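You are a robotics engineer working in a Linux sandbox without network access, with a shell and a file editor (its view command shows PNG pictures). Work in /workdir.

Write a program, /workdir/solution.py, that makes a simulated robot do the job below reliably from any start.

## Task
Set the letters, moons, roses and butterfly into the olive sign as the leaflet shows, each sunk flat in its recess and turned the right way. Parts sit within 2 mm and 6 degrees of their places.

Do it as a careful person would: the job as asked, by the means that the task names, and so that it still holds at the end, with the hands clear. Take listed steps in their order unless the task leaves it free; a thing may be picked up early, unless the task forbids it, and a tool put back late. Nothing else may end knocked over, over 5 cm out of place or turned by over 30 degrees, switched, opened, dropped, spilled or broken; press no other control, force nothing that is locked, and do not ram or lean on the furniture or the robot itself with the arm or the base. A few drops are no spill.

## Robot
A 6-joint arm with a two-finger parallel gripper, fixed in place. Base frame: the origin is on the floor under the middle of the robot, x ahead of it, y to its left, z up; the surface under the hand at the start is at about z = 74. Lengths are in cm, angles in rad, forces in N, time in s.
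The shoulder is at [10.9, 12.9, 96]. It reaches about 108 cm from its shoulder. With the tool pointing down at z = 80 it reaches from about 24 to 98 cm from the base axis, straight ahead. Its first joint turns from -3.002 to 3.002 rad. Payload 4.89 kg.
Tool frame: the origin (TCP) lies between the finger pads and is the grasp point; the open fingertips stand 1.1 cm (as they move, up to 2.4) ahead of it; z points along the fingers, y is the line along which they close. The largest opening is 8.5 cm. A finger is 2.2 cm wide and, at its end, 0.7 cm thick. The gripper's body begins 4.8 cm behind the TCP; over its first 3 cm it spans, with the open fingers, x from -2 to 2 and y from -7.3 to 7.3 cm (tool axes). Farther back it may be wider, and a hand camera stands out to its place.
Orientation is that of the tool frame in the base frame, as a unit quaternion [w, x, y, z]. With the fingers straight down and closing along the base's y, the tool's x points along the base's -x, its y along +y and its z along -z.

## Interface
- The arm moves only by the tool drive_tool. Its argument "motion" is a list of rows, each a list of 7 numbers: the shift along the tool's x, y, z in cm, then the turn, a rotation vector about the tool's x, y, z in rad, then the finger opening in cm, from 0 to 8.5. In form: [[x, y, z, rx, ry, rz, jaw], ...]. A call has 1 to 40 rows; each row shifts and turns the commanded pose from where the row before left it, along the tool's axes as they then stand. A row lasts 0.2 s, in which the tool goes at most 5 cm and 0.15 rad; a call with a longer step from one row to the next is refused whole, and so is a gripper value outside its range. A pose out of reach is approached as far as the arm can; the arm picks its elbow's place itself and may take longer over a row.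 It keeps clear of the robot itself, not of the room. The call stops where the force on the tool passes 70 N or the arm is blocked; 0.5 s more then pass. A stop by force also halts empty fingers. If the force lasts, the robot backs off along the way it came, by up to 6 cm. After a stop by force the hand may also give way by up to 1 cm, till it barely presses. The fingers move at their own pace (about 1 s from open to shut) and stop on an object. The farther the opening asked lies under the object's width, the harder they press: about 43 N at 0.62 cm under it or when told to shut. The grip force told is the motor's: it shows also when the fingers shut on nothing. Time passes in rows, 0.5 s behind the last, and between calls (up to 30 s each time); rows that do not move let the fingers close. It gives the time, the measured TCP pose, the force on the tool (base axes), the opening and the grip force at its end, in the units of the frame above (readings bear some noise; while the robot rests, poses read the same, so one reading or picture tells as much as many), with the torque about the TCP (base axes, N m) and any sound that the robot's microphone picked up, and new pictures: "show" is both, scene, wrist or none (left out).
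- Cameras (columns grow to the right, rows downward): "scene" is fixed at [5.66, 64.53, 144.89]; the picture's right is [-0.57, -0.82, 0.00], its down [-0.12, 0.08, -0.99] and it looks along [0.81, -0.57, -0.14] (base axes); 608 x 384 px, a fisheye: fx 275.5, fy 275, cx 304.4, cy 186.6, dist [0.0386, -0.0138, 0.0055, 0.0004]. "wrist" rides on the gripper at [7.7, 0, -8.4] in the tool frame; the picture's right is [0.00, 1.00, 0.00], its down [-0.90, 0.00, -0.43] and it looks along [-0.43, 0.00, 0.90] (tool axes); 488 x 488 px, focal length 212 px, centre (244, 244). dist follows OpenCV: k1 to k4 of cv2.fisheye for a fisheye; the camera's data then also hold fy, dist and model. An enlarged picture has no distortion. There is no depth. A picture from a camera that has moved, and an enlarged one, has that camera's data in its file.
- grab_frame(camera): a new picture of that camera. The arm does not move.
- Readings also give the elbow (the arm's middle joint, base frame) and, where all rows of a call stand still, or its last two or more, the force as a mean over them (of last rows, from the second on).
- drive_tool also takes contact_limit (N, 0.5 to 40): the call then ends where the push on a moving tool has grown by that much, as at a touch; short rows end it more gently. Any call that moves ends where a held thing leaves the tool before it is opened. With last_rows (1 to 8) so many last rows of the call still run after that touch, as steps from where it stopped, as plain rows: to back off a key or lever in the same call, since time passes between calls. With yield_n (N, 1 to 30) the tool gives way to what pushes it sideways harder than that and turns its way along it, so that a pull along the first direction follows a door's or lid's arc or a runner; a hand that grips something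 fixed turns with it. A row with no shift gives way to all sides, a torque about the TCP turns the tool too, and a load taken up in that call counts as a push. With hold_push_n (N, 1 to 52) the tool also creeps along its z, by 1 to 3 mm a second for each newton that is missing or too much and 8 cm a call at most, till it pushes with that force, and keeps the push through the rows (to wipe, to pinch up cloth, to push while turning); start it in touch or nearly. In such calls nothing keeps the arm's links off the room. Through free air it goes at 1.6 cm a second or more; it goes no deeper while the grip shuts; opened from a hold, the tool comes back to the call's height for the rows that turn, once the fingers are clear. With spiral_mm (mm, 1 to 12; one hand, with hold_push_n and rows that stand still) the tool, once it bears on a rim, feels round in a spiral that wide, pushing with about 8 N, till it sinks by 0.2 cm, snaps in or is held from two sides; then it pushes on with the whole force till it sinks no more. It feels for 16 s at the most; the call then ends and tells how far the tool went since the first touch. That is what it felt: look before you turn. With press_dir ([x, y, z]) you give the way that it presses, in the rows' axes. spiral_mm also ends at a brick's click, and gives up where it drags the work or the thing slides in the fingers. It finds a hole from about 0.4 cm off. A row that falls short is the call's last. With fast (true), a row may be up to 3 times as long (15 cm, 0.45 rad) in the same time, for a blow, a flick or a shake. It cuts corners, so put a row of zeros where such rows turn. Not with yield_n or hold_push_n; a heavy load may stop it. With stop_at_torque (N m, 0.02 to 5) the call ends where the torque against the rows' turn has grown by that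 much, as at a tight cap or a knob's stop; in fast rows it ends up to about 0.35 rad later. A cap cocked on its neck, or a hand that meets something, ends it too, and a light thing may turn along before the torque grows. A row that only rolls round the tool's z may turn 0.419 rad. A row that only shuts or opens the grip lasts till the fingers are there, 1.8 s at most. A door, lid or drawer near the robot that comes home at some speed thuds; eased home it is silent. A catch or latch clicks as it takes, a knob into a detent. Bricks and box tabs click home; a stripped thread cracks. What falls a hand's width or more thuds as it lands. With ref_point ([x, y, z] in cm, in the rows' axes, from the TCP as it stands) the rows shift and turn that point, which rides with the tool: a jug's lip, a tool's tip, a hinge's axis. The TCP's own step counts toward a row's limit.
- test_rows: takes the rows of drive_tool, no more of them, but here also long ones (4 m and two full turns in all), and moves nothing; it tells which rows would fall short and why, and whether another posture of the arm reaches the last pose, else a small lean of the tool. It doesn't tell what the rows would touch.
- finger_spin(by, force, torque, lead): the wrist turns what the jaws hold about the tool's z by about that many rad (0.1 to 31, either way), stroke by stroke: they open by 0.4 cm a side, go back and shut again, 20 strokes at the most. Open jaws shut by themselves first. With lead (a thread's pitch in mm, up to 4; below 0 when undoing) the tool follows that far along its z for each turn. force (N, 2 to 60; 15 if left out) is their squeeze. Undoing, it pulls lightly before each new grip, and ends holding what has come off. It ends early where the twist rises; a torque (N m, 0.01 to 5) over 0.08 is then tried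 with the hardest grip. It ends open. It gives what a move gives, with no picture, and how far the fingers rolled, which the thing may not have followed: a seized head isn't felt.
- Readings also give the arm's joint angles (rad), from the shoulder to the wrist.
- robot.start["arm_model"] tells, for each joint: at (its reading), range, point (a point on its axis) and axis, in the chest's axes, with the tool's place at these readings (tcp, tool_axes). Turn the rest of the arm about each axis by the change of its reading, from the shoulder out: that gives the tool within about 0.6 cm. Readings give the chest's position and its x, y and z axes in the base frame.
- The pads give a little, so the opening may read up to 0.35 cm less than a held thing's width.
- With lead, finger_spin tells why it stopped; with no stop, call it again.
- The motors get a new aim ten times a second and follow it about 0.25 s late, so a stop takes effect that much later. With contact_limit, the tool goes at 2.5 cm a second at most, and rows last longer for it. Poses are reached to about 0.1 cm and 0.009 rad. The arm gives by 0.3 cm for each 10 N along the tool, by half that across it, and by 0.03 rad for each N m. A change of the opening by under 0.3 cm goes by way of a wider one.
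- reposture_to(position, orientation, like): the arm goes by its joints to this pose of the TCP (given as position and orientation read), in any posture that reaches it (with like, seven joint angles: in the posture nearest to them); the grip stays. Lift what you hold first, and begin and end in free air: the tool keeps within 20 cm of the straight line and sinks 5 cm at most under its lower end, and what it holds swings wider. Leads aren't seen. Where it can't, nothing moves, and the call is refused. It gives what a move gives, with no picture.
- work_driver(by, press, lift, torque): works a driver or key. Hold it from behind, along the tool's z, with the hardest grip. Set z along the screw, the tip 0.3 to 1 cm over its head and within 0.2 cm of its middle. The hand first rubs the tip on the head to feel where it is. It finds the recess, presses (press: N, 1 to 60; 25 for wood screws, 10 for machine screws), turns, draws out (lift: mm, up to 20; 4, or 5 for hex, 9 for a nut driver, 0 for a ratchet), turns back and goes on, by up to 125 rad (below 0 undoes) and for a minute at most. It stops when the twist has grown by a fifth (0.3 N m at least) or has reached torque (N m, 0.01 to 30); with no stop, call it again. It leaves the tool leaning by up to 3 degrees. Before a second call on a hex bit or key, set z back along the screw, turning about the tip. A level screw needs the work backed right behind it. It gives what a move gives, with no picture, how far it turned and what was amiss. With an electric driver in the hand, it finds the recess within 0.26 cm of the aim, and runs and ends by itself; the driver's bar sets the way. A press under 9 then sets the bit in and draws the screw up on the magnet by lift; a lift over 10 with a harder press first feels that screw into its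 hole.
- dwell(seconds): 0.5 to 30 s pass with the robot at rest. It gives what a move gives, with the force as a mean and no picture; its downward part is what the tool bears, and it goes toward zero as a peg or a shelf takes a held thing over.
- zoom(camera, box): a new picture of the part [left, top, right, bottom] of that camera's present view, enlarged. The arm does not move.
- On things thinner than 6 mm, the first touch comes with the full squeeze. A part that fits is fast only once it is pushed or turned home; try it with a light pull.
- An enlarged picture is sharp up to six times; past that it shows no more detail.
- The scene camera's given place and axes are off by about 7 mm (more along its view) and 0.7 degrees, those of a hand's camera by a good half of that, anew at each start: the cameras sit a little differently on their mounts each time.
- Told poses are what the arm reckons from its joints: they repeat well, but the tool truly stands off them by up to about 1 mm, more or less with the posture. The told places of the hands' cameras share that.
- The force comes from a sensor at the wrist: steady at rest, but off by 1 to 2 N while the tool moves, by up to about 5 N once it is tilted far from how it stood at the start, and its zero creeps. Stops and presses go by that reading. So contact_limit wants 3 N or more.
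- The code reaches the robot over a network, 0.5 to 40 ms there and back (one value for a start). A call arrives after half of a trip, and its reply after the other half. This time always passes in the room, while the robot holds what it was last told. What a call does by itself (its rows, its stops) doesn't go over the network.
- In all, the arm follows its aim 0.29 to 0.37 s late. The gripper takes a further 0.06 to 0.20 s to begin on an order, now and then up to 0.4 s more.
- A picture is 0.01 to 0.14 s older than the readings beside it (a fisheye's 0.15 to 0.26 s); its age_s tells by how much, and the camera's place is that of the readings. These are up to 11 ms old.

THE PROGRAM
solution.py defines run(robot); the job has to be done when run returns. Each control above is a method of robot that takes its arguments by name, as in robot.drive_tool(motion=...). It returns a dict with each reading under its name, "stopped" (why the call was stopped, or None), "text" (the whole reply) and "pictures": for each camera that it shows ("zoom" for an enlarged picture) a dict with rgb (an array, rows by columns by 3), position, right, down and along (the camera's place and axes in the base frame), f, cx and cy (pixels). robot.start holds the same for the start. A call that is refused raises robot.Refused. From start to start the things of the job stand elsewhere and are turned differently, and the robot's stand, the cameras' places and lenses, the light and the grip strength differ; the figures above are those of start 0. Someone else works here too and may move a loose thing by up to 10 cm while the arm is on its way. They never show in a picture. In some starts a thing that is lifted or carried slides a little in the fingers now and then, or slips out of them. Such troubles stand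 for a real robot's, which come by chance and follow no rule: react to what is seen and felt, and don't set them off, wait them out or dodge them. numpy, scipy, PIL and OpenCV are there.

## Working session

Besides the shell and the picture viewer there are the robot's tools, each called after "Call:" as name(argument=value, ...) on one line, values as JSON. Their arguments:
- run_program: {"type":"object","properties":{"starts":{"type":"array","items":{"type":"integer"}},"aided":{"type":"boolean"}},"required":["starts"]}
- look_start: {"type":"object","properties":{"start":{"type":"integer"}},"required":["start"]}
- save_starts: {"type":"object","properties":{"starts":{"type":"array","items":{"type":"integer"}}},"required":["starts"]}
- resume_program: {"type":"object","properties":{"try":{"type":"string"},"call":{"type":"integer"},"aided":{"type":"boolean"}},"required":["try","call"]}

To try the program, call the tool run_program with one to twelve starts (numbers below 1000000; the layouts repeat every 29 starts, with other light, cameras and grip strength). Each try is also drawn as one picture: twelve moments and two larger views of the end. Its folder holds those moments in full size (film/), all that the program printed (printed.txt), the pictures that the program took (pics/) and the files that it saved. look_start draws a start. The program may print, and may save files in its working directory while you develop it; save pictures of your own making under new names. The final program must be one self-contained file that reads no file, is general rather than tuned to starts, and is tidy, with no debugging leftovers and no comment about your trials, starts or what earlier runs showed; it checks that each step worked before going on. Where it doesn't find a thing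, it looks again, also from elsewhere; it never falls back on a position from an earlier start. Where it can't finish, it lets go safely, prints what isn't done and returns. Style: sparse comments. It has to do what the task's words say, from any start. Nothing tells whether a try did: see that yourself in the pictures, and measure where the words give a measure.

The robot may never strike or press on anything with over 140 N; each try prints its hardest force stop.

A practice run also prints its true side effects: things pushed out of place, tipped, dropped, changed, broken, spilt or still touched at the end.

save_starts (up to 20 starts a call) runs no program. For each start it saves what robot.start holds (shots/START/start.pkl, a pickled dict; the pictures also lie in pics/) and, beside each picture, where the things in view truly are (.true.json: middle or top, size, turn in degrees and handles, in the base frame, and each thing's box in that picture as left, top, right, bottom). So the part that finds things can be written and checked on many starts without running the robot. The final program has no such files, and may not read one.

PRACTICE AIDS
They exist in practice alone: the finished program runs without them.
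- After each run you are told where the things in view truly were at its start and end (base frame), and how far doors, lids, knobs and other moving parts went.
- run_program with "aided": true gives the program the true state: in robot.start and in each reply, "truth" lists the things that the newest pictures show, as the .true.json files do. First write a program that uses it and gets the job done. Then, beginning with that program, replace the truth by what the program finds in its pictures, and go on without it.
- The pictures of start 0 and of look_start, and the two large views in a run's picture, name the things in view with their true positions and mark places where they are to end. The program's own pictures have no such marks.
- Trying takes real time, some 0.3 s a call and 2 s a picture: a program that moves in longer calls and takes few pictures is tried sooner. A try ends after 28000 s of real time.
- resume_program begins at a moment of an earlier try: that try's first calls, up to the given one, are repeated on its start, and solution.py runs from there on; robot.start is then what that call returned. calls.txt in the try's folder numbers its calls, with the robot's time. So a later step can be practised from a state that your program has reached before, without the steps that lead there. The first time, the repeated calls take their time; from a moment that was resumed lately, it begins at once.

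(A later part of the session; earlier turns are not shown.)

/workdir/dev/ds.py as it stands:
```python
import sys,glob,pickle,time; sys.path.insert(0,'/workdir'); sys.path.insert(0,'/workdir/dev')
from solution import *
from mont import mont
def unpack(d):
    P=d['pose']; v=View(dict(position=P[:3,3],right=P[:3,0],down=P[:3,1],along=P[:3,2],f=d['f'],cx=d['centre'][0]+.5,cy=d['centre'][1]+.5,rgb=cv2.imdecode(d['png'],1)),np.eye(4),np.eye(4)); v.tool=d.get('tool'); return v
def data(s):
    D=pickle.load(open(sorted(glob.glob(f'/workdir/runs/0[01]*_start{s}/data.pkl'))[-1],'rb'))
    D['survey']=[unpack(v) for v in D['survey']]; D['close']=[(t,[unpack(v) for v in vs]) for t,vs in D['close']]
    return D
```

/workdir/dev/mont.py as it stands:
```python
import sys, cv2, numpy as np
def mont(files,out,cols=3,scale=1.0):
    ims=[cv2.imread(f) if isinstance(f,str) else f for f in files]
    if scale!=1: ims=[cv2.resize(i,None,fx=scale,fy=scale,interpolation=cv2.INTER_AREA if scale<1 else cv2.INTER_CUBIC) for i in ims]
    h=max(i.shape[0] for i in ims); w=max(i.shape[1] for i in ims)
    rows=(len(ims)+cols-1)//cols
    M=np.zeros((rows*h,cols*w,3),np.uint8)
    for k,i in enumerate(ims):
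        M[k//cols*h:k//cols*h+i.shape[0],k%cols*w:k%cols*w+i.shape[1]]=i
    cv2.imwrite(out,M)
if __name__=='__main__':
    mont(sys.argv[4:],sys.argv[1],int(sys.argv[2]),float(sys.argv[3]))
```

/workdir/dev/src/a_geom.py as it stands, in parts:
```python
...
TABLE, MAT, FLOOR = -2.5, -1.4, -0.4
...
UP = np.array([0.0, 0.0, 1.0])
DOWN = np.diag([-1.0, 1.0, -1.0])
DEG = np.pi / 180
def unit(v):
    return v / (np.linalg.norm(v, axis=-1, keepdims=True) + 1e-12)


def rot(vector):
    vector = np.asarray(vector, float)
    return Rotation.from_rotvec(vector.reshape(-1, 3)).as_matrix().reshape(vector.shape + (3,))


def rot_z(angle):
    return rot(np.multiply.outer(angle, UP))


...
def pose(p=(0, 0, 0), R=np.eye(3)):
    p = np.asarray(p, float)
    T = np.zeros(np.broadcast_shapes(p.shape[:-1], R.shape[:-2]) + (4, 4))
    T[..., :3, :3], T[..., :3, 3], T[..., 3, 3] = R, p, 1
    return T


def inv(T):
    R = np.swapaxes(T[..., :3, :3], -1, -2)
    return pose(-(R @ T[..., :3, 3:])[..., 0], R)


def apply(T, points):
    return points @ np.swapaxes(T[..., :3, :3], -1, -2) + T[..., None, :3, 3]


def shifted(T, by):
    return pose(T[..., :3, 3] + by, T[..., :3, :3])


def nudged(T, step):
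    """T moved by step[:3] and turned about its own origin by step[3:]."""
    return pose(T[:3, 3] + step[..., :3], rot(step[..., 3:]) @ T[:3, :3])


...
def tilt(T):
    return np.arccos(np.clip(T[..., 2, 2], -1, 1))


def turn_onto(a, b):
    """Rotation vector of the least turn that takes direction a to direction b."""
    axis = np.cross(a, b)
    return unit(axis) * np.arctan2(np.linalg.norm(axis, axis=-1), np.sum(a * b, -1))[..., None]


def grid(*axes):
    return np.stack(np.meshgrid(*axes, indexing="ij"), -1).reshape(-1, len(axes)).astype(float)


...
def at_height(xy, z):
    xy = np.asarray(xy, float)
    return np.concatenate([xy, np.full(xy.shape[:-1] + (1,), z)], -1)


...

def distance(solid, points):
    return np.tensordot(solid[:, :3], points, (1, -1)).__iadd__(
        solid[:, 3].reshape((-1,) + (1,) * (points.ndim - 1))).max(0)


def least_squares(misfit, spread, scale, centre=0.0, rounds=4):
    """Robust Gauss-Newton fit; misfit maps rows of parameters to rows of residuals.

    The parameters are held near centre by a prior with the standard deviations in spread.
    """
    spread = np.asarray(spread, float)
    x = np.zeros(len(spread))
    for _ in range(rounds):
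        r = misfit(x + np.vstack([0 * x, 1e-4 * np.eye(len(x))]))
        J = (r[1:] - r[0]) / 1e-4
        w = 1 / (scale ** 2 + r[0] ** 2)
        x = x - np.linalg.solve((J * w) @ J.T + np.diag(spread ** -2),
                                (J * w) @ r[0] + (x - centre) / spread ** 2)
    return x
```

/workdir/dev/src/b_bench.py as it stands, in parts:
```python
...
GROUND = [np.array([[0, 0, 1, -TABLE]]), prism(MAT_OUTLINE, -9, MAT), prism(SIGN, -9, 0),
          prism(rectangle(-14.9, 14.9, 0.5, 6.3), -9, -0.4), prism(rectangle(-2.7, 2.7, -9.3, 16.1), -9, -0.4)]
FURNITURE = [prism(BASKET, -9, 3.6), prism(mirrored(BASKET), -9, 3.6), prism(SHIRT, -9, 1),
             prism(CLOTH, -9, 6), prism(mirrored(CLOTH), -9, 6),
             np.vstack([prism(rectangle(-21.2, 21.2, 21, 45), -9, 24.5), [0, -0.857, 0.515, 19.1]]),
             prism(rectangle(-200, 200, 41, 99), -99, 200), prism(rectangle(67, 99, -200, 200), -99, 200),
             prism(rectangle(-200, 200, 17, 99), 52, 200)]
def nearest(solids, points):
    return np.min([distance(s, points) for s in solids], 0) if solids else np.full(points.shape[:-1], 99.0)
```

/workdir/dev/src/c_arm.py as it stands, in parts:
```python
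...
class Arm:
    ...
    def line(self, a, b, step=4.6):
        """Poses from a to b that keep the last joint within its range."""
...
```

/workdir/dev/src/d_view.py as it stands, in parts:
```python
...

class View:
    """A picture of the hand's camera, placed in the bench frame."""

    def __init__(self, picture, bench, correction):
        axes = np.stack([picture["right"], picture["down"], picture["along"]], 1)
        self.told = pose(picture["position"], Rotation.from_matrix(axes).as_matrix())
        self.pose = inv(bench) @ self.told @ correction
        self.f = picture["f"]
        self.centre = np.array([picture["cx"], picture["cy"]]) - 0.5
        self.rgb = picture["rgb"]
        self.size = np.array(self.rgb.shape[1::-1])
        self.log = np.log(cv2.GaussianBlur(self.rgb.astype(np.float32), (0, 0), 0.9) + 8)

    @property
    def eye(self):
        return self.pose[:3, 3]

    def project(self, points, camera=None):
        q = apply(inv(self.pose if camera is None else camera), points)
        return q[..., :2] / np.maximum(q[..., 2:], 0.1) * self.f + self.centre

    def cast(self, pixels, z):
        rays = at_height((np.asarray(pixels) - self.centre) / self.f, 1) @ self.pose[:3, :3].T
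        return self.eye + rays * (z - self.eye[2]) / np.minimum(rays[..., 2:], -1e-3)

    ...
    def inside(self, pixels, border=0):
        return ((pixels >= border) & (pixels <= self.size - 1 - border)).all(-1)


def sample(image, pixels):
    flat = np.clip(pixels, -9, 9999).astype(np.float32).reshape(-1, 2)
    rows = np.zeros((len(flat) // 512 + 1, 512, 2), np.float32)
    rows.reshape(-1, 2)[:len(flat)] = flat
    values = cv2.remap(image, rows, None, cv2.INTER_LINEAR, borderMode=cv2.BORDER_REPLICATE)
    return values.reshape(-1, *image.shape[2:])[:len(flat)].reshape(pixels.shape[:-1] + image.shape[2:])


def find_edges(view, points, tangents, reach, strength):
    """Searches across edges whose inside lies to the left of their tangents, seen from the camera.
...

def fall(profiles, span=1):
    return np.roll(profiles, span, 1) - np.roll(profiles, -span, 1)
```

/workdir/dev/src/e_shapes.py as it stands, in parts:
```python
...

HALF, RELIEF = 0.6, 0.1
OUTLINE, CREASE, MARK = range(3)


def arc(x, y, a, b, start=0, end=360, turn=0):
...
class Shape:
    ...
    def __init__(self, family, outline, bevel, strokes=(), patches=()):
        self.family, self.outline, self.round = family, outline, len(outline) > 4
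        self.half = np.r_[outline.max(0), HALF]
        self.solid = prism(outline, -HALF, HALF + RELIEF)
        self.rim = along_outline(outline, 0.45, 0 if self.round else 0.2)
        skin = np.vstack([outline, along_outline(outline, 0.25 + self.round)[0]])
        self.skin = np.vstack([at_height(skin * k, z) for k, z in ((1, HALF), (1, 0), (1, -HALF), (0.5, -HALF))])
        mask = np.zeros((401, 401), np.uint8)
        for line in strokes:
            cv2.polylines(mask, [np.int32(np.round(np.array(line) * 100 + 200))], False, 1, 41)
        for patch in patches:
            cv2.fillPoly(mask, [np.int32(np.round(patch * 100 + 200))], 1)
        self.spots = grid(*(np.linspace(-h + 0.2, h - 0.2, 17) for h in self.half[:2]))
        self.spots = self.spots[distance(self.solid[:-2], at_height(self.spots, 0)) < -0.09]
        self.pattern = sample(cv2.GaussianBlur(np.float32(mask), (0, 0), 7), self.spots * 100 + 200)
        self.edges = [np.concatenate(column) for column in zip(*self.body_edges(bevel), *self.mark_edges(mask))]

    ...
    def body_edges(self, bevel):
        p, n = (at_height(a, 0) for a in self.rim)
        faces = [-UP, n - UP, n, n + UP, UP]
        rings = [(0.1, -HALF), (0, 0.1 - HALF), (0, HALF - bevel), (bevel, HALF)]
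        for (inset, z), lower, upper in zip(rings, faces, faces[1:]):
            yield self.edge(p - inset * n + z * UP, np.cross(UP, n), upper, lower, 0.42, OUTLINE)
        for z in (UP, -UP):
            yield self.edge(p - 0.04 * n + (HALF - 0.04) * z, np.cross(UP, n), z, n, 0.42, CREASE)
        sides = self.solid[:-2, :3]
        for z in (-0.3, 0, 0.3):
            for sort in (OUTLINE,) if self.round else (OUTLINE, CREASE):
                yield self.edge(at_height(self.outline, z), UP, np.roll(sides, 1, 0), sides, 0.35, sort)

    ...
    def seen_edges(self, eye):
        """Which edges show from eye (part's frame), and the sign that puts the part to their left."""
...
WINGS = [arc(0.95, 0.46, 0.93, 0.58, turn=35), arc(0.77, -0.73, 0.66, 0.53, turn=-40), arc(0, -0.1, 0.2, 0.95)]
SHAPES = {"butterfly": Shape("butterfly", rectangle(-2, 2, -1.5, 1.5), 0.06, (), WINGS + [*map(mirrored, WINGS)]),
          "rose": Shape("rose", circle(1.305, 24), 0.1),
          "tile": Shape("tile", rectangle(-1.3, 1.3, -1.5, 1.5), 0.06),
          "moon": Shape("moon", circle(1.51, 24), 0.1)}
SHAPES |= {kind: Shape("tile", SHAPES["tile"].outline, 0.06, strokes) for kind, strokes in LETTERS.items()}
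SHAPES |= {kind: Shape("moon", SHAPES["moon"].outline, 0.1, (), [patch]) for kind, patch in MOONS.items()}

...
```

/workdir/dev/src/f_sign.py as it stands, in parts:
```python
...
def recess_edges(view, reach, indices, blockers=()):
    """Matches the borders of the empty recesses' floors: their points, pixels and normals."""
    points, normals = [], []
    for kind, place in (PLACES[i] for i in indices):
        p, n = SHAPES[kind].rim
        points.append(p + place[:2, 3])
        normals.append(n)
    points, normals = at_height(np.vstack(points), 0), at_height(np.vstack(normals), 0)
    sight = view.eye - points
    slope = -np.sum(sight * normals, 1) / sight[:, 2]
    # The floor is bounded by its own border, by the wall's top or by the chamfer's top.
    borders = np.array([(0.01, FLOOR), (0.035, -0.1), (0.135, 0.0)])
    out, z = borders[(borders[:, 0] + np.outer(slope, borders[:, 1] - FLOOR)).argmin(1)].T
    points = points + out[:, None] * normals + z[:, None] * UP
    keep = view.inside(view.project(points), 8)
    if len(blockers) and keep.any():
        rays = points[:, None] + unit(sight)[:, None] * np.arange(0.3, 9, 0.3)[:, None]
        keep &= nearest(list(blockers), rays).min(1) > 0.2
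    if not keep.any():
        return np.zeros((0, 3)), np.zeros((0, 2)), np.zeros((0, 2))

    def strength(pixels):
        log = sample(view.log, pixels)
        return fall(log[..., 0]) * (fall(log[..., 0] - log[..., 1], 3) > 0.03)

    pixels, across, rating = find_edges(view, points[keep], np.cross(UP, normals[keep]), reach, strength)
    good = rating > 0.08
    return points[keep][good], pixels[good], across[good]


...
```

View /workdir/dev/m1.png

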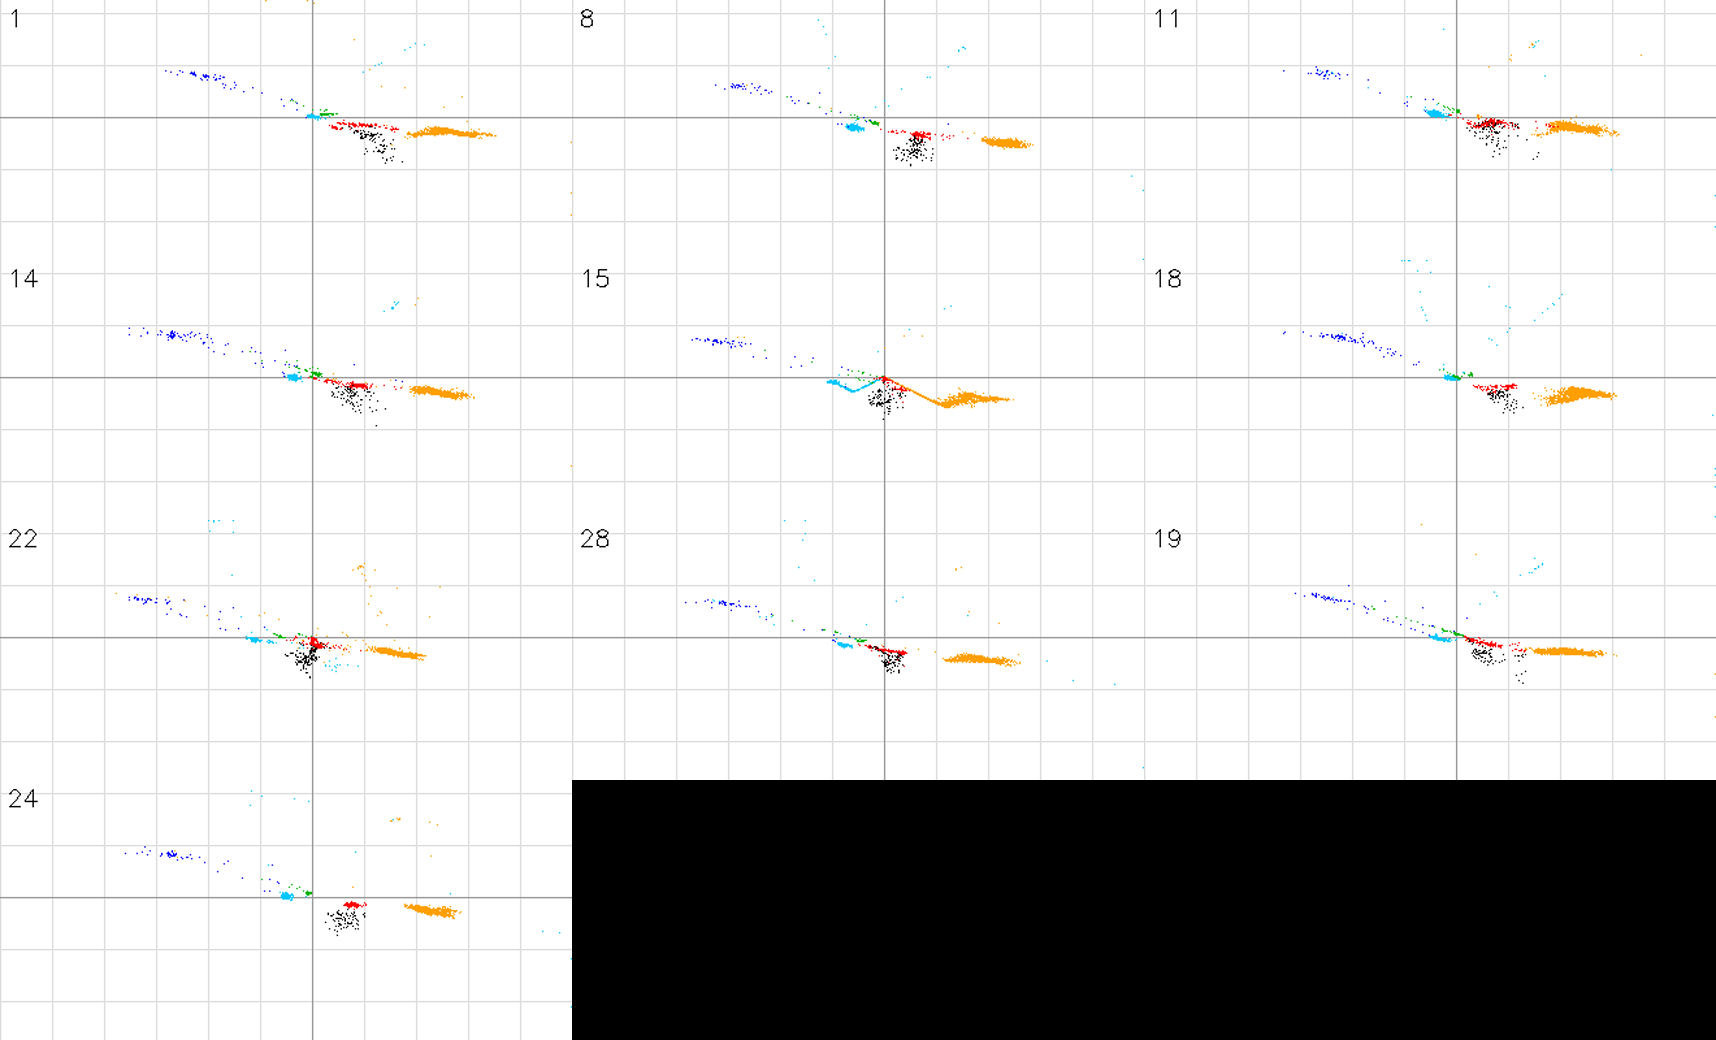

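```bash
cd /workdir
python - <<'E'
s=open('dev/src/a_geom.py').read()
old=s[s.index("def distance("):s.index("def least_squares(")]
s=s.replace(old,'''def distance(solid, points):
    flat = points.reshape(-1, 3)
    return (solid[:, :3] @ flat.T + solid[:, 3:]).max(0).reshape(points.shape[:-1])


''')
open('dev/src/a_geom.py','w').write(s)
s=open('dev/src/b_bench.py').read()
s=s.rstrip()+'''


def ground_level(point):
    """Height of the table, the mat or the sign under a point."""
    return max([TABLE] + [-s[-2, 3] for s in GROUND[1:3] if distance(s[:-2], point) < 0])


'''
open('dev/src/b_bench.py','w').write(s)
s=open('dev/src/d_view.py').read()
s=s.replace('''        self.log = np.log(cv2.GaussianBlur(self.rgb.astype(np.float32), (0, 0), 0.9) + 8)
''','''        self.blur = max(0.8, self.f / 800)
        self.log = np.log(cv2.GaussianBlur(np.float32(self.rgb), (0, 0), self.blur) + 8)
        self.white = white
''').replace("def __init__(self, picture, bench, correction):","def __init__(self, picture, bench, correction, white=0.0):")
s=s.replace('''

def sample(''','''
    def tint(self, pixels):
        """Brightness, red over blue, and magenta over green; the mat has no tint."""
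        return (sample(self.log, pixels) - self.white) @ TINTS


def sample(''').replace("class View:","TINTS = np.array([(0.33, 1, 0.5), (0.34, 0, -1), (0.33, -1, 0.5)], np.float32)\n\n\nclass View:")
open('dev/src/d_view.py','w').write(s)
s=open('dev/src/f_sign.py').read()
s=s.rstrip()+'''


def mat_colour(views):
    """The mat's log colour beside the sign, by which all colours are judged."""
    points = at_height(grid(np.arange(-22, 22, 0.5), np.arange(-12, 17, 0.5)), MAT)
    points = points[distance(GROUND[2], points) > 2]
    log = np.vstack([sample(v.log, v.project(points))[v.inside(v.project(points), 2)] for v in views])
    unclipped = log.max(1) < max(np.log(250), np.percentile(log.max(1), 5))
    return np.median((log - log.mean(1, keepdims=True))[unclipped], 0)


'''
open('dev/src/f_sign.py','w').write(s)
E
cat > dev/src/g_find.py <<'E'
# ---------------------------------------------------------------- finding parts

# Per family: tint of the body and of the mark (middle, half-widths), and the mark's contrast.
BODY = {"tile": (0.25, -0.04, 0.145, 0.11), "moon": (-0.47, 0.17, 0.33, 0.14),
        "rose": (0.33, 0.3, 0.36, 0.21), "butterfly": (-0.15, 0.5, 0.35, 0.25)}
MARKS = {"tile": BODY["tile"], "moon": (0, 0.04, 0.3, 0.12), "rose": BODY["rose"], "butterfly": (0.8, 0, 1.2, 0.7)}
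CONTRAST = {"tile": (-1, 0, 0), "moon": (1, 0.5, 0), "rose": (0, 0, 0), "butterfly": (0, 0.6, 0)}


class Part:
    """kind is the family's name while the face has not been read."""

    def __init__(self, kind, T, score=0.0, fit=0.0, sided=False):
        self.kind, self.pose, self.score, self.fit, self.sided = kind, T, score, fit, sided
        self.shape, self.at = SHAPES[kind], T[:3, 3]
        self.family = self.shape.family

    @property
    def solid(self):
        normals = self.shape.solid[:, :3] @ self.pose[:3, :3].T
        return np.c_[normals, self.shape.solid[:, 3] - normals @ self.at]


def likeness(tint, colour):
    """From 1 at that colour to -1 far from it."""
    return np.clip(2 - 2 * np.linalg.norm((tint[..., 1:] - colour[:2]) / colour[2:], axis=-1), -1, 1)


def body_colour(view, pixels, family):
    alike = likeness(view.tint(pixels), BODY[family])
    if family != "tile":
        return alike
    levels = sample(view.rgb, pixels)
    return np.where(levels.min(-1) > 247, 0.3, np.where(levels.max(-1) > 252, np.minimum(alike, 0), alike))


def resting_height(shape, T):
    skin = apply(T, shape.skin)
    lowest = skin[skin[:, 2] < skin[:, 2].min() + 0.1]
    return ground_level(lowest.mean(0)) + T[2, 3] - skin[:, 2].min()


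def settled(shape, T):
    """T set exactly flat or on its edge where it is nearly so, else None."""
    up = T[2, :3]
    if shape.round and abs(up[2]) < 0.7:
        side = unit(up * (1, 1, 0))
    else:
        side = np.sign(up) * (np.abs(up) == np.abs(up).max())
    if side @ up < np.cos(7 * DEG):
        return None
    return pose(T[:3, 3], rot(turn_onto(T[:3, :3] @ side, UP)) @ T[:3, :3])


def silhouettes(view, seed, shape, slope, reach, count):
    """The poses at one tilt whose outlines best cover the part's colour near seed."""
    cell, sight = 0.125, unit(view.eye - seed)
    across = unit(np.cross(view.pose[:3, 1], sight))
    axes = np.array([across, np.cross(sight, across)])
    half = int(np.linalg.norm(shape.half) / cell) + 2
    span = np.arange(-half - int(reach / cell), half + int(reach / cell) + 1) * cell
    pixels = view.project(seed + grid(span, span)[:, ::-1] @ axes).reshape(len(span), len(span), 2)
    tint = view.tint(pixels)
    body = body_colour(view, pixels, shape.family)
    face = np.maximum(body, likeness(tint, MARKS[shape.family]))
    if shape.family == "tile":
        face = body + np.minimum(cv2.morphologyEx(np.float32(tint[..., 0]), cv2.MORPH_BLACKHAT, np.ones((6, 6))), 0.5)
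    maps = np.float32([body, face - body]) * view.inside(pixels)

    turns = np.arange(0, 360, 360 / max(1, round(36 * np.sin(slope) ** 0.7))) * DEG
    spins = [0] if shape.round else np.arange(0, 180, 90 if slope > 80 * DEG else 15 if slope else 7.5) * DEG
    turns, spins = grid(turns, spins).T
    R = rot_z(turns) @ rot((slope, 0, 0)) @ rot_z(spins - turns * (slope < 80 * DEG))
    R[R[:, :, 2] @ sight < 0] *= (1, -1, -1)
    inner = shape.outline * (1 - 0.25 / shape.half[:2])
    corners = np.vstack([at_height(inner, HALF), at_height(shape.outline, HALF), at_height(shape.outline, -HALF)])
    height = ground_level(seed) + np.max(corners @ R[:, 2].T, 0)
    away = (view.eye[2] - height) / sight[2]
    corners = corners @ R.swapaxes(1, 2)
    flat = corners @ axes.T * (np.linalg.norm(view.eye - seed) / (away[:, None] - corners @ sight))[..., None]
    masks = np.zeros((len(R), 2, 2 * half + 1, 2 * half + 1), np.float32)
    for mask, points in zip(masks, np.int32(16 * (flat / cell + half))):
        cv2.fillConvexPoly(mask[0], cv2.convexHull(points), 1, shift=4)
        cv2.fillConvexPoly(mask[1], cv2.convexHull(points[:len(inner)]), 1, shift=4)
    windows = np.lib.stride_tricks.sliding_window_view(maps, masks.shape[1:]).reshape(-1, masks[0].size)
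    scores = masks.reshape(len(R), -1) @ np.float32(windows).T * cell ** 2
    shifts = grid(span[half:-half], span[half:-half])[scores.argmax(1), ::-1]
    scores, found = scores.max(1), []
    while len(found) < count and scores.max() > 0.5:
        k = scores.argmax()
        ray = seed + shifts[k] @ axes - view.eye
        T = pose(view.eye + ray * (height[k] - view.eye[2]) / ray[2], R[k])
        found.append((scores[k], shifted(T, ray * (resting_height(shape, T) - height[k]) / ray[2])))
        scores[np.abs(np.sum(R * R[k], 1))[:, 2 * shape.round:].min(1) > np.cos(25 * DEG)] = 0
    return found


def part_edges(view, shape, T, reach, blockers=()):
    """Matches a part's edges: their indices, pixels, normals and how clear they are (0 to 1)."""
    seen, sign = shape.seen_edges(apply(inv(T), view.eye[None])[0])
    seen = np.flatnonzero(seen)
    points, tangents = apply(T, shape.edges[0][seen]), (shape.edges[1] * sign[:, None])[seen] @ T[:3, :3].T
    sort = shape.edges[5][seen, None]

    def strength(pixels):
        tint = view.tint(pixels)
        step = fall(tint) * view.blur
        alike = likeness(tint, BODY[shape.family])
        outline = np.linalg.norm(step * (1, 2, 3), axis=-1) * np.exp(0.5 * fall(alike, int(2.5 * view.blur)))
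        mark = np.maximum(step @ CONTRAST[shape.family], 0) / 3
        return np.log1p(np.select([sort == OUTLINE, sort == MARK], [outline, mark], np.abs(step[..., 0])) / 0.04)

    pixels, normals, rating = find_edges(view, points, tangents, reach, strength)
    clear = np.expm1(rating) ** 2 / (np.expm1(rating) ** 2 + 1)
    keep = view.inside(view.project(points), 3) & in_sight(view, points, blockers)
    return seen[keep], pixels[keep], normals[keep], clear[keep]


def edge_misfit(view, shape, T, edges):
    """Distances in cm between the matched edges and those of the part at poses T."""
    index, pixels, normals, _ = edges
    off = np.sum((view.project(apply(T, shape.edges[0][index])) - pixels) * normals, -1)
    return off / view.scale(T.reshape(-1, 4, 4)[0, :3, 3])


def align(views, shape, T, reach, spread, centre=0.0, blockers=()):
    """One round of matching edges and moving the part onto them."""
    found = [part_edges(view, shape, T, reach, blockers) for view in views]
    weights = np.hstack([e[3] * np.where(shape.edges[5][e[0]] == CREASE, 0.6, 1) for e in found])

    def misfit(x):
        moved = nudged(T, x)
        return weights * np.hstack([edge_misfit(v, shape, moved, e) for v, e in zip(views, found)])

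    return nudged(T, least_squares(misfit, spread, 0.01 + reach / 6, centre, rounds=3))


def align_resting(views, shape, T, reaches, blockers):
    for reach in reaches:
        level = settled(shape, T)
        T, give = (T, 0.2) if level is None else (level, 1e-4)
        drop = resting_height(shape, T) - T[2, 3]
        ray = T[:3, 3] - views[-1].eye
        if len(views) == 1:
            T, drop = shifted(T, ray * drop / ray[2]), 0
        T = align(views, shape, T, reach, (0.5, 0.5, 0.03, give, give, 0.2), (0, 0, drop, 0, 0, 0), blockers)
    return T


def agreement(views, shape, T, blockers=()):
    """Length of the part's edges that the pictures bear out, and its share of the whole."""
    borne, whole = 0.0, 1e-6
    for view in views:
        edges = part_edges(view, shape, T, 0.15, blockers)
        length = shape.edges[4][edges[0]] * np.where(shape.edges[5][edges[0]] == CREASE, 0.5, 1)
        slack = 0.05 + 0.4 / view.scale(T[:3, 3])
        borne += np.sum(length * edges[3] * np.exp(-(edge_misfit(view, shape, T, edges) / slack) ** 2))
        whole += length.sum()
    return (borne - 0.4 * whole) / len(views), borne / whole


def read_face(views, family, T):
    """The kind and the pose that the mark on the face tells, and whether the face's side is known."""
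    shape, best, blank = SHAPES[family], (0.6, None, None), (0.45, None)
    turns = pose(R=rot_z(np.arange(0, 360, 5 if shape.round else 180) * DEG))
    for view in views:
        facing = unit(view.eye - T[:3, 3]) @ T[:3, 2]
        side = T if facing > 0 else T @ FLIP
        blank = max(blank, (abs(facing), side @ FLIP), key=lambda b: b[0])
        if abs(facing) < 0.3:
            continue
        spots = apply(side @ turns, at_height(shape.spots, HALF + RELIEF / 2))
        seen = view.tint(view.project(spots)) @ CONTRAST[family]
        seen -= seen.mean(1, keepdims=True)
        for kind, other in SHAPES.items():
            if other.family == family and other.pattern.any() and seen.std() > 0.04:
                match = unit(seen) @ unit(other.pattern - other.pattern.mean())
                best = max(best, (match.max(), kind, side @ turns[match.argmax()]), key=lambda b: b[0])
    if best[1]:
        return best[1], best[2], True
    if family == "rose":
        return family, T if T[2, 2] > 0 else T @ FLIP, True
    return family, T if blank[1] is None else blank[1], blank[1] is not None


def examine(views, seed, family, reach=1.3, blockers=()):
    """The part of that family near seed that fits the pictures best, or None."""
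    shape, best = SHAPES[family], None
    for slope in np.array([0, 90, 30, 45, 18, 60, 75]) * DEG:
        for view in views[-2:]:
            for cover, T in silhouettes(view, seed, shape, slope, reach, 1 if shape.round and not slope else 2):
                T = align_resting(views, shape, T, (0.3, 0.25, 0.2), blockers)
                kind, T, sided = read_face(views, family, T)
                T = align_resting(views, SHAPES[kind], T, (0.25, 0.15, 0.1), blockers)
                score, fit = agreement(views, SHAPES[kind], T, blockers)
                score *= 0.9 if settled(shape, T) is None else 1
                if best is None or score > best.score:
                    best = Part(kind, T, score, fit, sided)
        if best and not slope and best.fit > 0.8 and len({ground_level(p) for p in apply(best.pose, shape.skin[::4])}) == 1:
            break
    return best if best and best.fit > 0.45 else None


def colour_spots(view, placed):
    """Where the picture shows a part's colour: rows of (strength, family, point)."""
    step = max(1, int(view.scale(view.cast(view.size / 2, MAT)) / 7))
    pixels = grid(*(np.arange(0, n, step) for n in view.size[::-1]))[:, ::-1].reshape(-1, -(-view.size[0] // step), 2)
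    scale = view.scale(view.cast(view.size / 2, MAT)) / step
    spots = []
    for family in BODY:
        alike = np.float32(np.maximum(body_colour(view, pixels, family), 0))
        if family == "tile":
            alike = cv2.morphologyEx(alike, cv2.MORPH_OPEN, np.ones((int(0.3 * scale) + 1,) * 2))
        share = cv2.GaussianBlur(alike, (0, 0), (0.9 if family == "tile" else 1.2) * scale)
        peaks = (share >= cv2.dilate(share, np.ones((int(2 * scale),) * 2))) & (share > 0.12)
        for strength, pixel in zip(share[peaks], pixels[peaks]):
            point = view.cast(pixel, ground_level(view.cast(pixel, MAT)) + 0.9)
            if (-66 < point[0] < 66 and -43 < point[1] < 41 and view.inside(pixel, 1.2 * scale * step)
                    and in_sight(view, point[None], FURNITURE)[0] and nearest(placed, point) > 0.3):
                spots.append((strength, family, point))
    return sorted(spots, key=lambda spot: -spot[0])


E
python - <<'E'
s=open('/workdir/dev/src/d_view.py').read()
s=s.replace('''def fall(''','''def in_sight(view, points, blockers):
    if not (len(blockers) and len(points)):
        return np.ones(len(points), bool)
    rays = points[:, None] + unit(view.eye - points)[:, None] * np.arange(0, 9, 0.25)[:, None]
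    return nearest(list(blockers), rays).min(1) > 0.1


def fall(''')
open('/workdir/dev/src/d_view.py','w').write(s)
s=open('/workdir/dev/src/f_sign.py').read()
s=s.replace('''    keep = view.inside(view.project(points), 8)
    if len(blockers) and keep.any():
        rays = points[:, None] + unit(sight)[:, None] * np.arange(0.3, 9, 0.3)[:, None]
        keep &= nearest(list(blockers), rays).min(1) > 0.2
''','''    keep = view.inside(view.project(points), 8) & in_sight(view, points, blockers)
''')
open('/workdir/dev/src/f_sign.py','w').write(s)
s=open('/workdir/dev/src/e_shapes.py').read()
s=s.replace("OUTLINE, CREASE, MARK = range(3)\n","OUTLINE, CREASE, MARK = range(3)\nFLIP = pose(R=DOWN)\n")
open('/workdir/dev/src/e_shapes.py','w').write(s)
s=open('/workdir/dev/ds.py').read()
s=s.replace("    return D\n","""    w=mat_colour(D['survey'])
    for v in D['survey']+[v for t,vs in D['close'] for v in vs]: v.white=w
    return D
def kind_of(t): return t['name'].split()[1].upper() if 'letter' in t['name'] else t['name'].split()[0]
def draw(v,parts,im=None,k=1):
    im=cv2.resize(v.rgb[...,::-1],None,fx=k,fy=k,interpolation=cv2.INTER_CUBIC) if im is None else im
    for p in parts:
        seen,_=p.shape.seen_edges(apply(inv(p.pose),v.eye[None])[0])
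        P,t,srt=p.shape.edges[0][seen],p.shape.edges[1][seen],p.shape.edges[5][seen]
        a=(v.project(apply(p.pose,P-.07*t))+.5)*k-.5; b=(v.project(apply(p.pose,P+.07*t))+.5)*k-.5
        for u,w,c in zip(a,b,srt): cv2.line(im,np.int32(u*16),np.int32(w*16),[(0,0,255),(255,0,255),(0,255,0)][c],1+(v.scale(p.at)*k>40),cv2.LINE_AA,4)
        cv2.putText(im,f'{p.kind[:4]} {tilt(p.pose)/DEG:.0f} {p.fit:.2f}',np.int32(v.project(p.at[None])[0]*k+(-45,-2.2*v.scale(p.at)*k)),0,.5+.5*(v.scale(p.at)*k>40),(0,0,160),1+(v.scale(p.at)*k>40))
    return im
""")
open('/workdir/dev/ds.py','w').write(s)
E
dev/build.sh; cat > dev/t7.py <<'E'
from ds import *
ims=[]
for s in (1,8,11,14,15,18,22,28,19,24):
    D=data(s)
    for t,vs in D['close']:
        c=apply(inv(D['bench']),np.array([t['centre']]))[0]; fam=SHAPES[kind_of(t)].family
        out=f"{s} {kind_of(t)} {t['tilt']} |"
        for use in ([vs[0]],vs[:2],vs):
            t0=time.time(); p=examine(use,c+(.4,-.3,0),fam,blockers=FURNITURE[:2])
            if p is None: out+=' none |'; continue
            out+=f" {p.kind[:4]} {tilt(p.pose)/DEG:.0f} d{np.linalg.norm(p.at-c):.2f} fit {p.fit:.2f} sc {p.score:.1f} {int(p.sided)} {time.time()-t0:.1f}s |"
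        print(out)
        ims+=[draw(v,[p] if p else []) for v in vs[:2]]
mont(ims,'/workdir/dev/m1.png',8,0.48)
E
python dev/t7.py
```

```text
1 N 90 | tile 80 d0.31 fit 0.80 sc 4.7 0 0.1s | tile 90 d0.07 fit 0.73 sc 3.7 1 0.3s | N 90 d0.15 fit 0.63 sc 3.9 1 0.5s |
1 crescent 90 | moon 90 d0.06 fit 0.67 sc 3.3 0 0.1s | cres 90 d0.05 fit 0.71 sc 4.9 1 0.3s | cres 90 d0.05 fit 0.65 sc 3.6 1 0.6s |
8 F 37 | F 38 d0.20 fit 0.86 sc 10.1 1 0.1s | F 37 d0.20 fit 0.83 sc 7.5 1 0.4s | F 37 d0.20 fit 0.83 sc 8.0 1 0.5s |
11 S 90 | tile 63 d0.62 fit 0.57 sc 2.3 0 0.1s | tile 85 d0.67 fit 0.65 sc 3.0 0 0.2s | tile 90 d0.24 fit 0.63 sc 2.9 1 0.4s |
11 half 40 | half 38 d0.24 fit 0.92 sc 9.5 1 0.1s | half 38 d0.26 fit 0.93 sc 9.4 1 0.3s | half 38 d0.26 fit 0.84 sc 7.9 1 0.5s |
14 E 39 | E 40 d0.12 fit 0.84 sc 10.7 1 0.1s | E 40 d0.10 fit 0.77 sc 6.9 1 0.4s | E 40 d0.12 fit 0.74 sc 7.1 1 0.5s |
14 E 90 | tile 82 d0.29 fit 0.80 sc 4.7 0 0.1s | E 90 d0.25 fit 0.73 sc 5.8 1 0.4s | E 90 d0.24 fit 0.64 sc 3.9 1 0.4s |
15 R 90 | tile 90 d0.18 fit 0.61 sc 1.7 0 0.0s | R 90 d0.05 fit 0.65 sc 4.3 1 0.2s | none |
18 A 45 | A 44 d0.07 fit 0.81 sc 8.5 1 0.1s | A 45 d0.06 fit 0.82 sc 8.6 1 0.4s | A 44 d0.02 fit 0.76 sc 6.7 1 0.5s |
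18 E 23 | E 24 d0.12 fit 0.88 sc 11.9 1 0.1s | E 24 d0.12 fit 0.83 sc 10.8 1 0.4s | E 24 d0.11 fit 0.83 sc 11.0 1 0.5s |
22 E 28 | E 29 d0.11 fit 0.89 sc 11.7 1 0.1s | E 29 d0.12 fit 0.90 sc 11.8 1 0.4s | E 29 d0.12 fit 0.85 sc 10.8 1 0.5s |
22 R 28 | R 29 d0.15 fit 0.87 sc 10.8 1 0.1s | R 28 d0.16 fit 0.85 sc 10.0 1 0.4s | R 28 d0.16 fit 0.81 sc 9.3 1 0.5s |
28 A 22 | A 22 d0.23 fit 0.85 sc 10.0 1 0.1s | A 23 d0.23 fit 0.78 sc 7.8 1 0.4s | A 22 d0.23 fit 0.77 sc 7.5 1 0.5s |
28 half 44 | half 44 d0.16 fit 0.84 sc 8.2 1 0.1s | half 43 d0.13 fit 0.85 sc 8.0 1 0.3s | half 44 d0.14 fit 0.81 sc 7.2 1 0.5s |
19 A 31 | A 32 d0.16 fit 0.84 sc 9.9 1 0.1s | A 32 d0.15 fit 0.87 sc 9.4 1 0.4s | A 32 d0.15 fit 0.83 sc 8.8 1 0.5s |
19 C 26 | C 27 d0.13 fit 0.90 sc 10.5 1 0.1s | C 28 d0.13 fit 0.87 sc 9.6 1 0.4s | C 27 d0.14 fit 0.82 sc 8.7 1 0.5s |
24 A 90 | tile 59 d0.53 fit 0.66 sc 3.3 0 0.1s | tile 90 d0.32 fit 0.69 sc 3.0 0 0.4s | tile 90 d0.10 fit 0.60 sc 2.6 1 0.6s |
24 C 25 | C 25 d0.11 fit 0.85 sc 9.3 1 0.1s | C 25 d0.07 fit 0.83 sc 8.7 1 0.4s | C 24 d0.12 fit 0.76 sc 7.6 1 0.5s |
```

View /workdir/dev/m1.png

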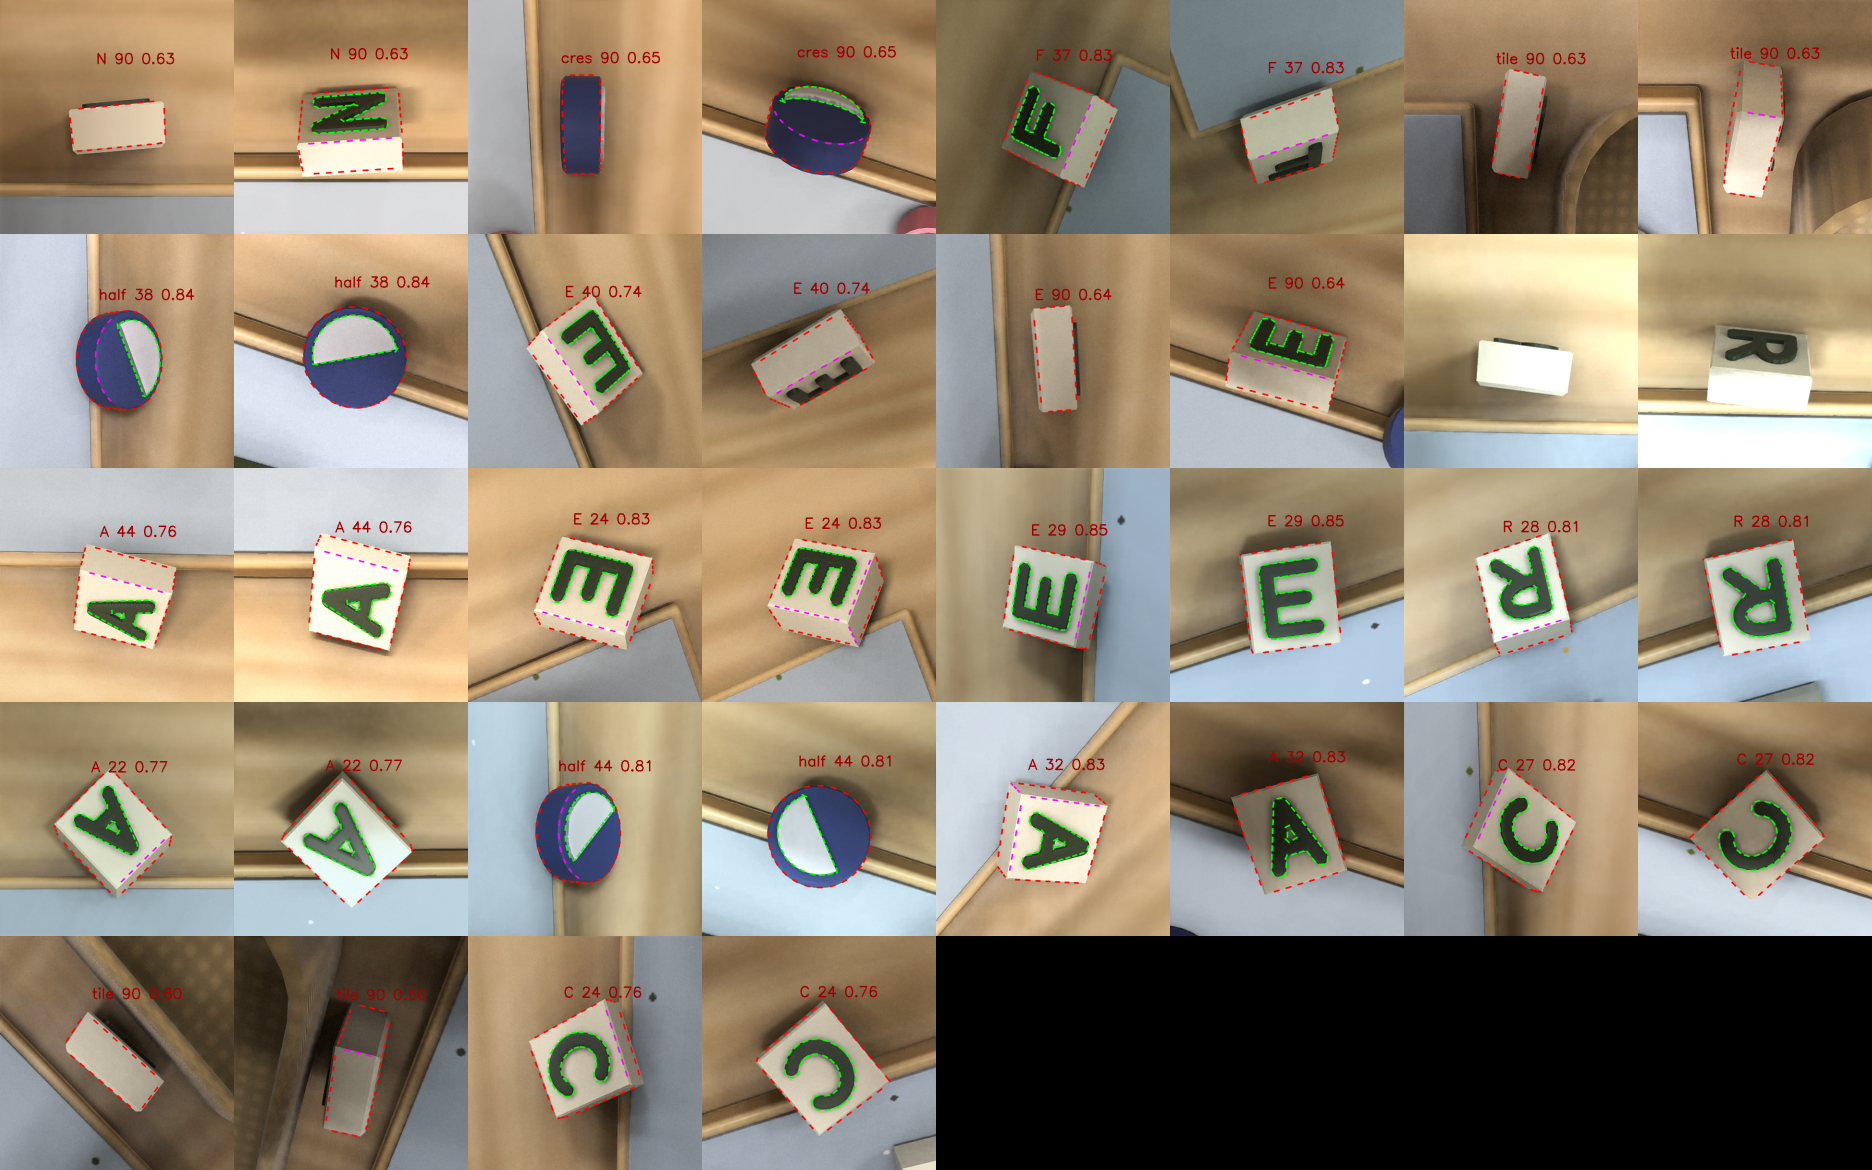

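```bash
cd /workdir; cat > dev/t8.py <<'E'
from ds import *
import solution as S
cases=[]
for s in (1,8,11,14,18,22,28,19,24):
    D=data(s)
    for t,vs in D['close']:
        c=apply(inv(D['bench']),np.array([t['centre']]))[0]; fam=SHAPES[kind_of(t)].family
        p=examine(vs,c,fam)
        for v in vs: cases.append((v,p))
src=open('/workdir/dev/src/e_shapes.py').read()
def trial(subs):
    t=src
    for a,b in subs: assert a in t,a; t=t.replace(a,b)
    exec(t,S.__dict__); out={'tile':[],'moon':[]}
    for v,p in cases:
        sh=S.SHAPES[p.kind]; T=p.pose
        for r in (.2,.1,.1): T=align([v],sh,T,r,(.1,.1,.05,.02,.02,.02))
        e=part_edges(v,sh,T,.15); out[p.family]+=list(e[3]*np.exp(-(edge_misfit(v,sh,T,e)/.03)**2))
    return {k:round(np.mean(x),3) for k,x in out.items()}
for h in (.55,.6,.63,.65,.68):
    print(h,[(r,*map(float,trial([('HALF, RELIEF = 0.6, 0.1',f'HALF, RELIEF = {h}, {r}')]).values())) for r in (.05,.1,.13,.16,.2)])
for b in (.03,.06,.1,.15): print('foot',b,trial([('(0.1, -HALF), (0, 0.1 - HALF)',f'({b}, -HALF), (0, {b} - HALF)')]))
for b in (.03,.06,.1,.15): print('top',b,trial([('.outline, 0.06',f'.outline, {b}'),('.outline, 0.1',f'.outline, {b}')]))
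for b in (37,39,41,43,45): print('stroke',b,trial([('False, 1, 41',f'False, 1, {b}')]))
E
python dev/t8.py
```

```text
0.55 [(0.05, 0.635, 0.574), (0.1, 0.673, 0.631), (0.13, 0.642, 0.647), (0.16, 0.598, 0.636), (0.2, 0.554, 0.591)]
0.6 [(0.05, 0.67, 0.636), (0.1, 0.709, 0.694), (0.13, 0.679, 0.708), (0.16, 0.64, 0.697), (0.2, 0.597, 0.663)]
0.63 [(0.05, 0.707, 0.698), (0.1, 0.749, 0.756), (0.13, 0.723, 0.771), (0.16, 0.679, 0.765), (0.2, 0.63, 0.727)]
0.65 [(0.05, 0.737, 0.697), (0.1, 0.779, 0.756), (0.13, 0.75, 0.773), (0.16, 0.694, 0.771), (0.2, 0.652, 0.737)]
0.68 [(0.05, 0.721, 0.655), (0.1, 0.757, 0.707), (0.13, 0.72, 0.711), (0.16, 0.667, 0.707), (0.2, 0.631, 0.677)]
foot 0.03 {'tile': np.float64(0.742), 'moon': np.float64(0.73)}
foot 0.06 {'tile': np.float64(0.725), 'moon': np.float64(0.721)}
foot 0.1 {'tile': np.float64(0.709), 'moon': np.float64(0.694)}
foot 0.15 {'tile': np.float64(0.691), 'moon': np.float64(0.653)}
top 0.03 {'tile': np.float64(0.695), 'moon': np.float64(0.662)}
top 0.06 {'tile': np.float64(0.709), 'moon': np.float64(0.683)}
top 0.1 {'tile': np.float64(0.695), 'moon': np.float64(0.694)}
top 0.15 {'tile': np.float64(0.647), 'moon': np.float64(0.675)}
stroke 37 {'tile': np.float64(0.703), 'moon': np.float64(0.694)}
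stroke 39 {'tile': np.float64(0.725), 'moon': np.float64(0.694)}
stroke 41 {'tile': np.float64(0.709), 'moon': np.float64(0.694)}
stroke 43 {'tile': np.float64(0.653), 'moon': np.float64(0.694)}
stroke 45 {'tile': np.float64(0.604), 'moon': np.float64(0.694)}
```

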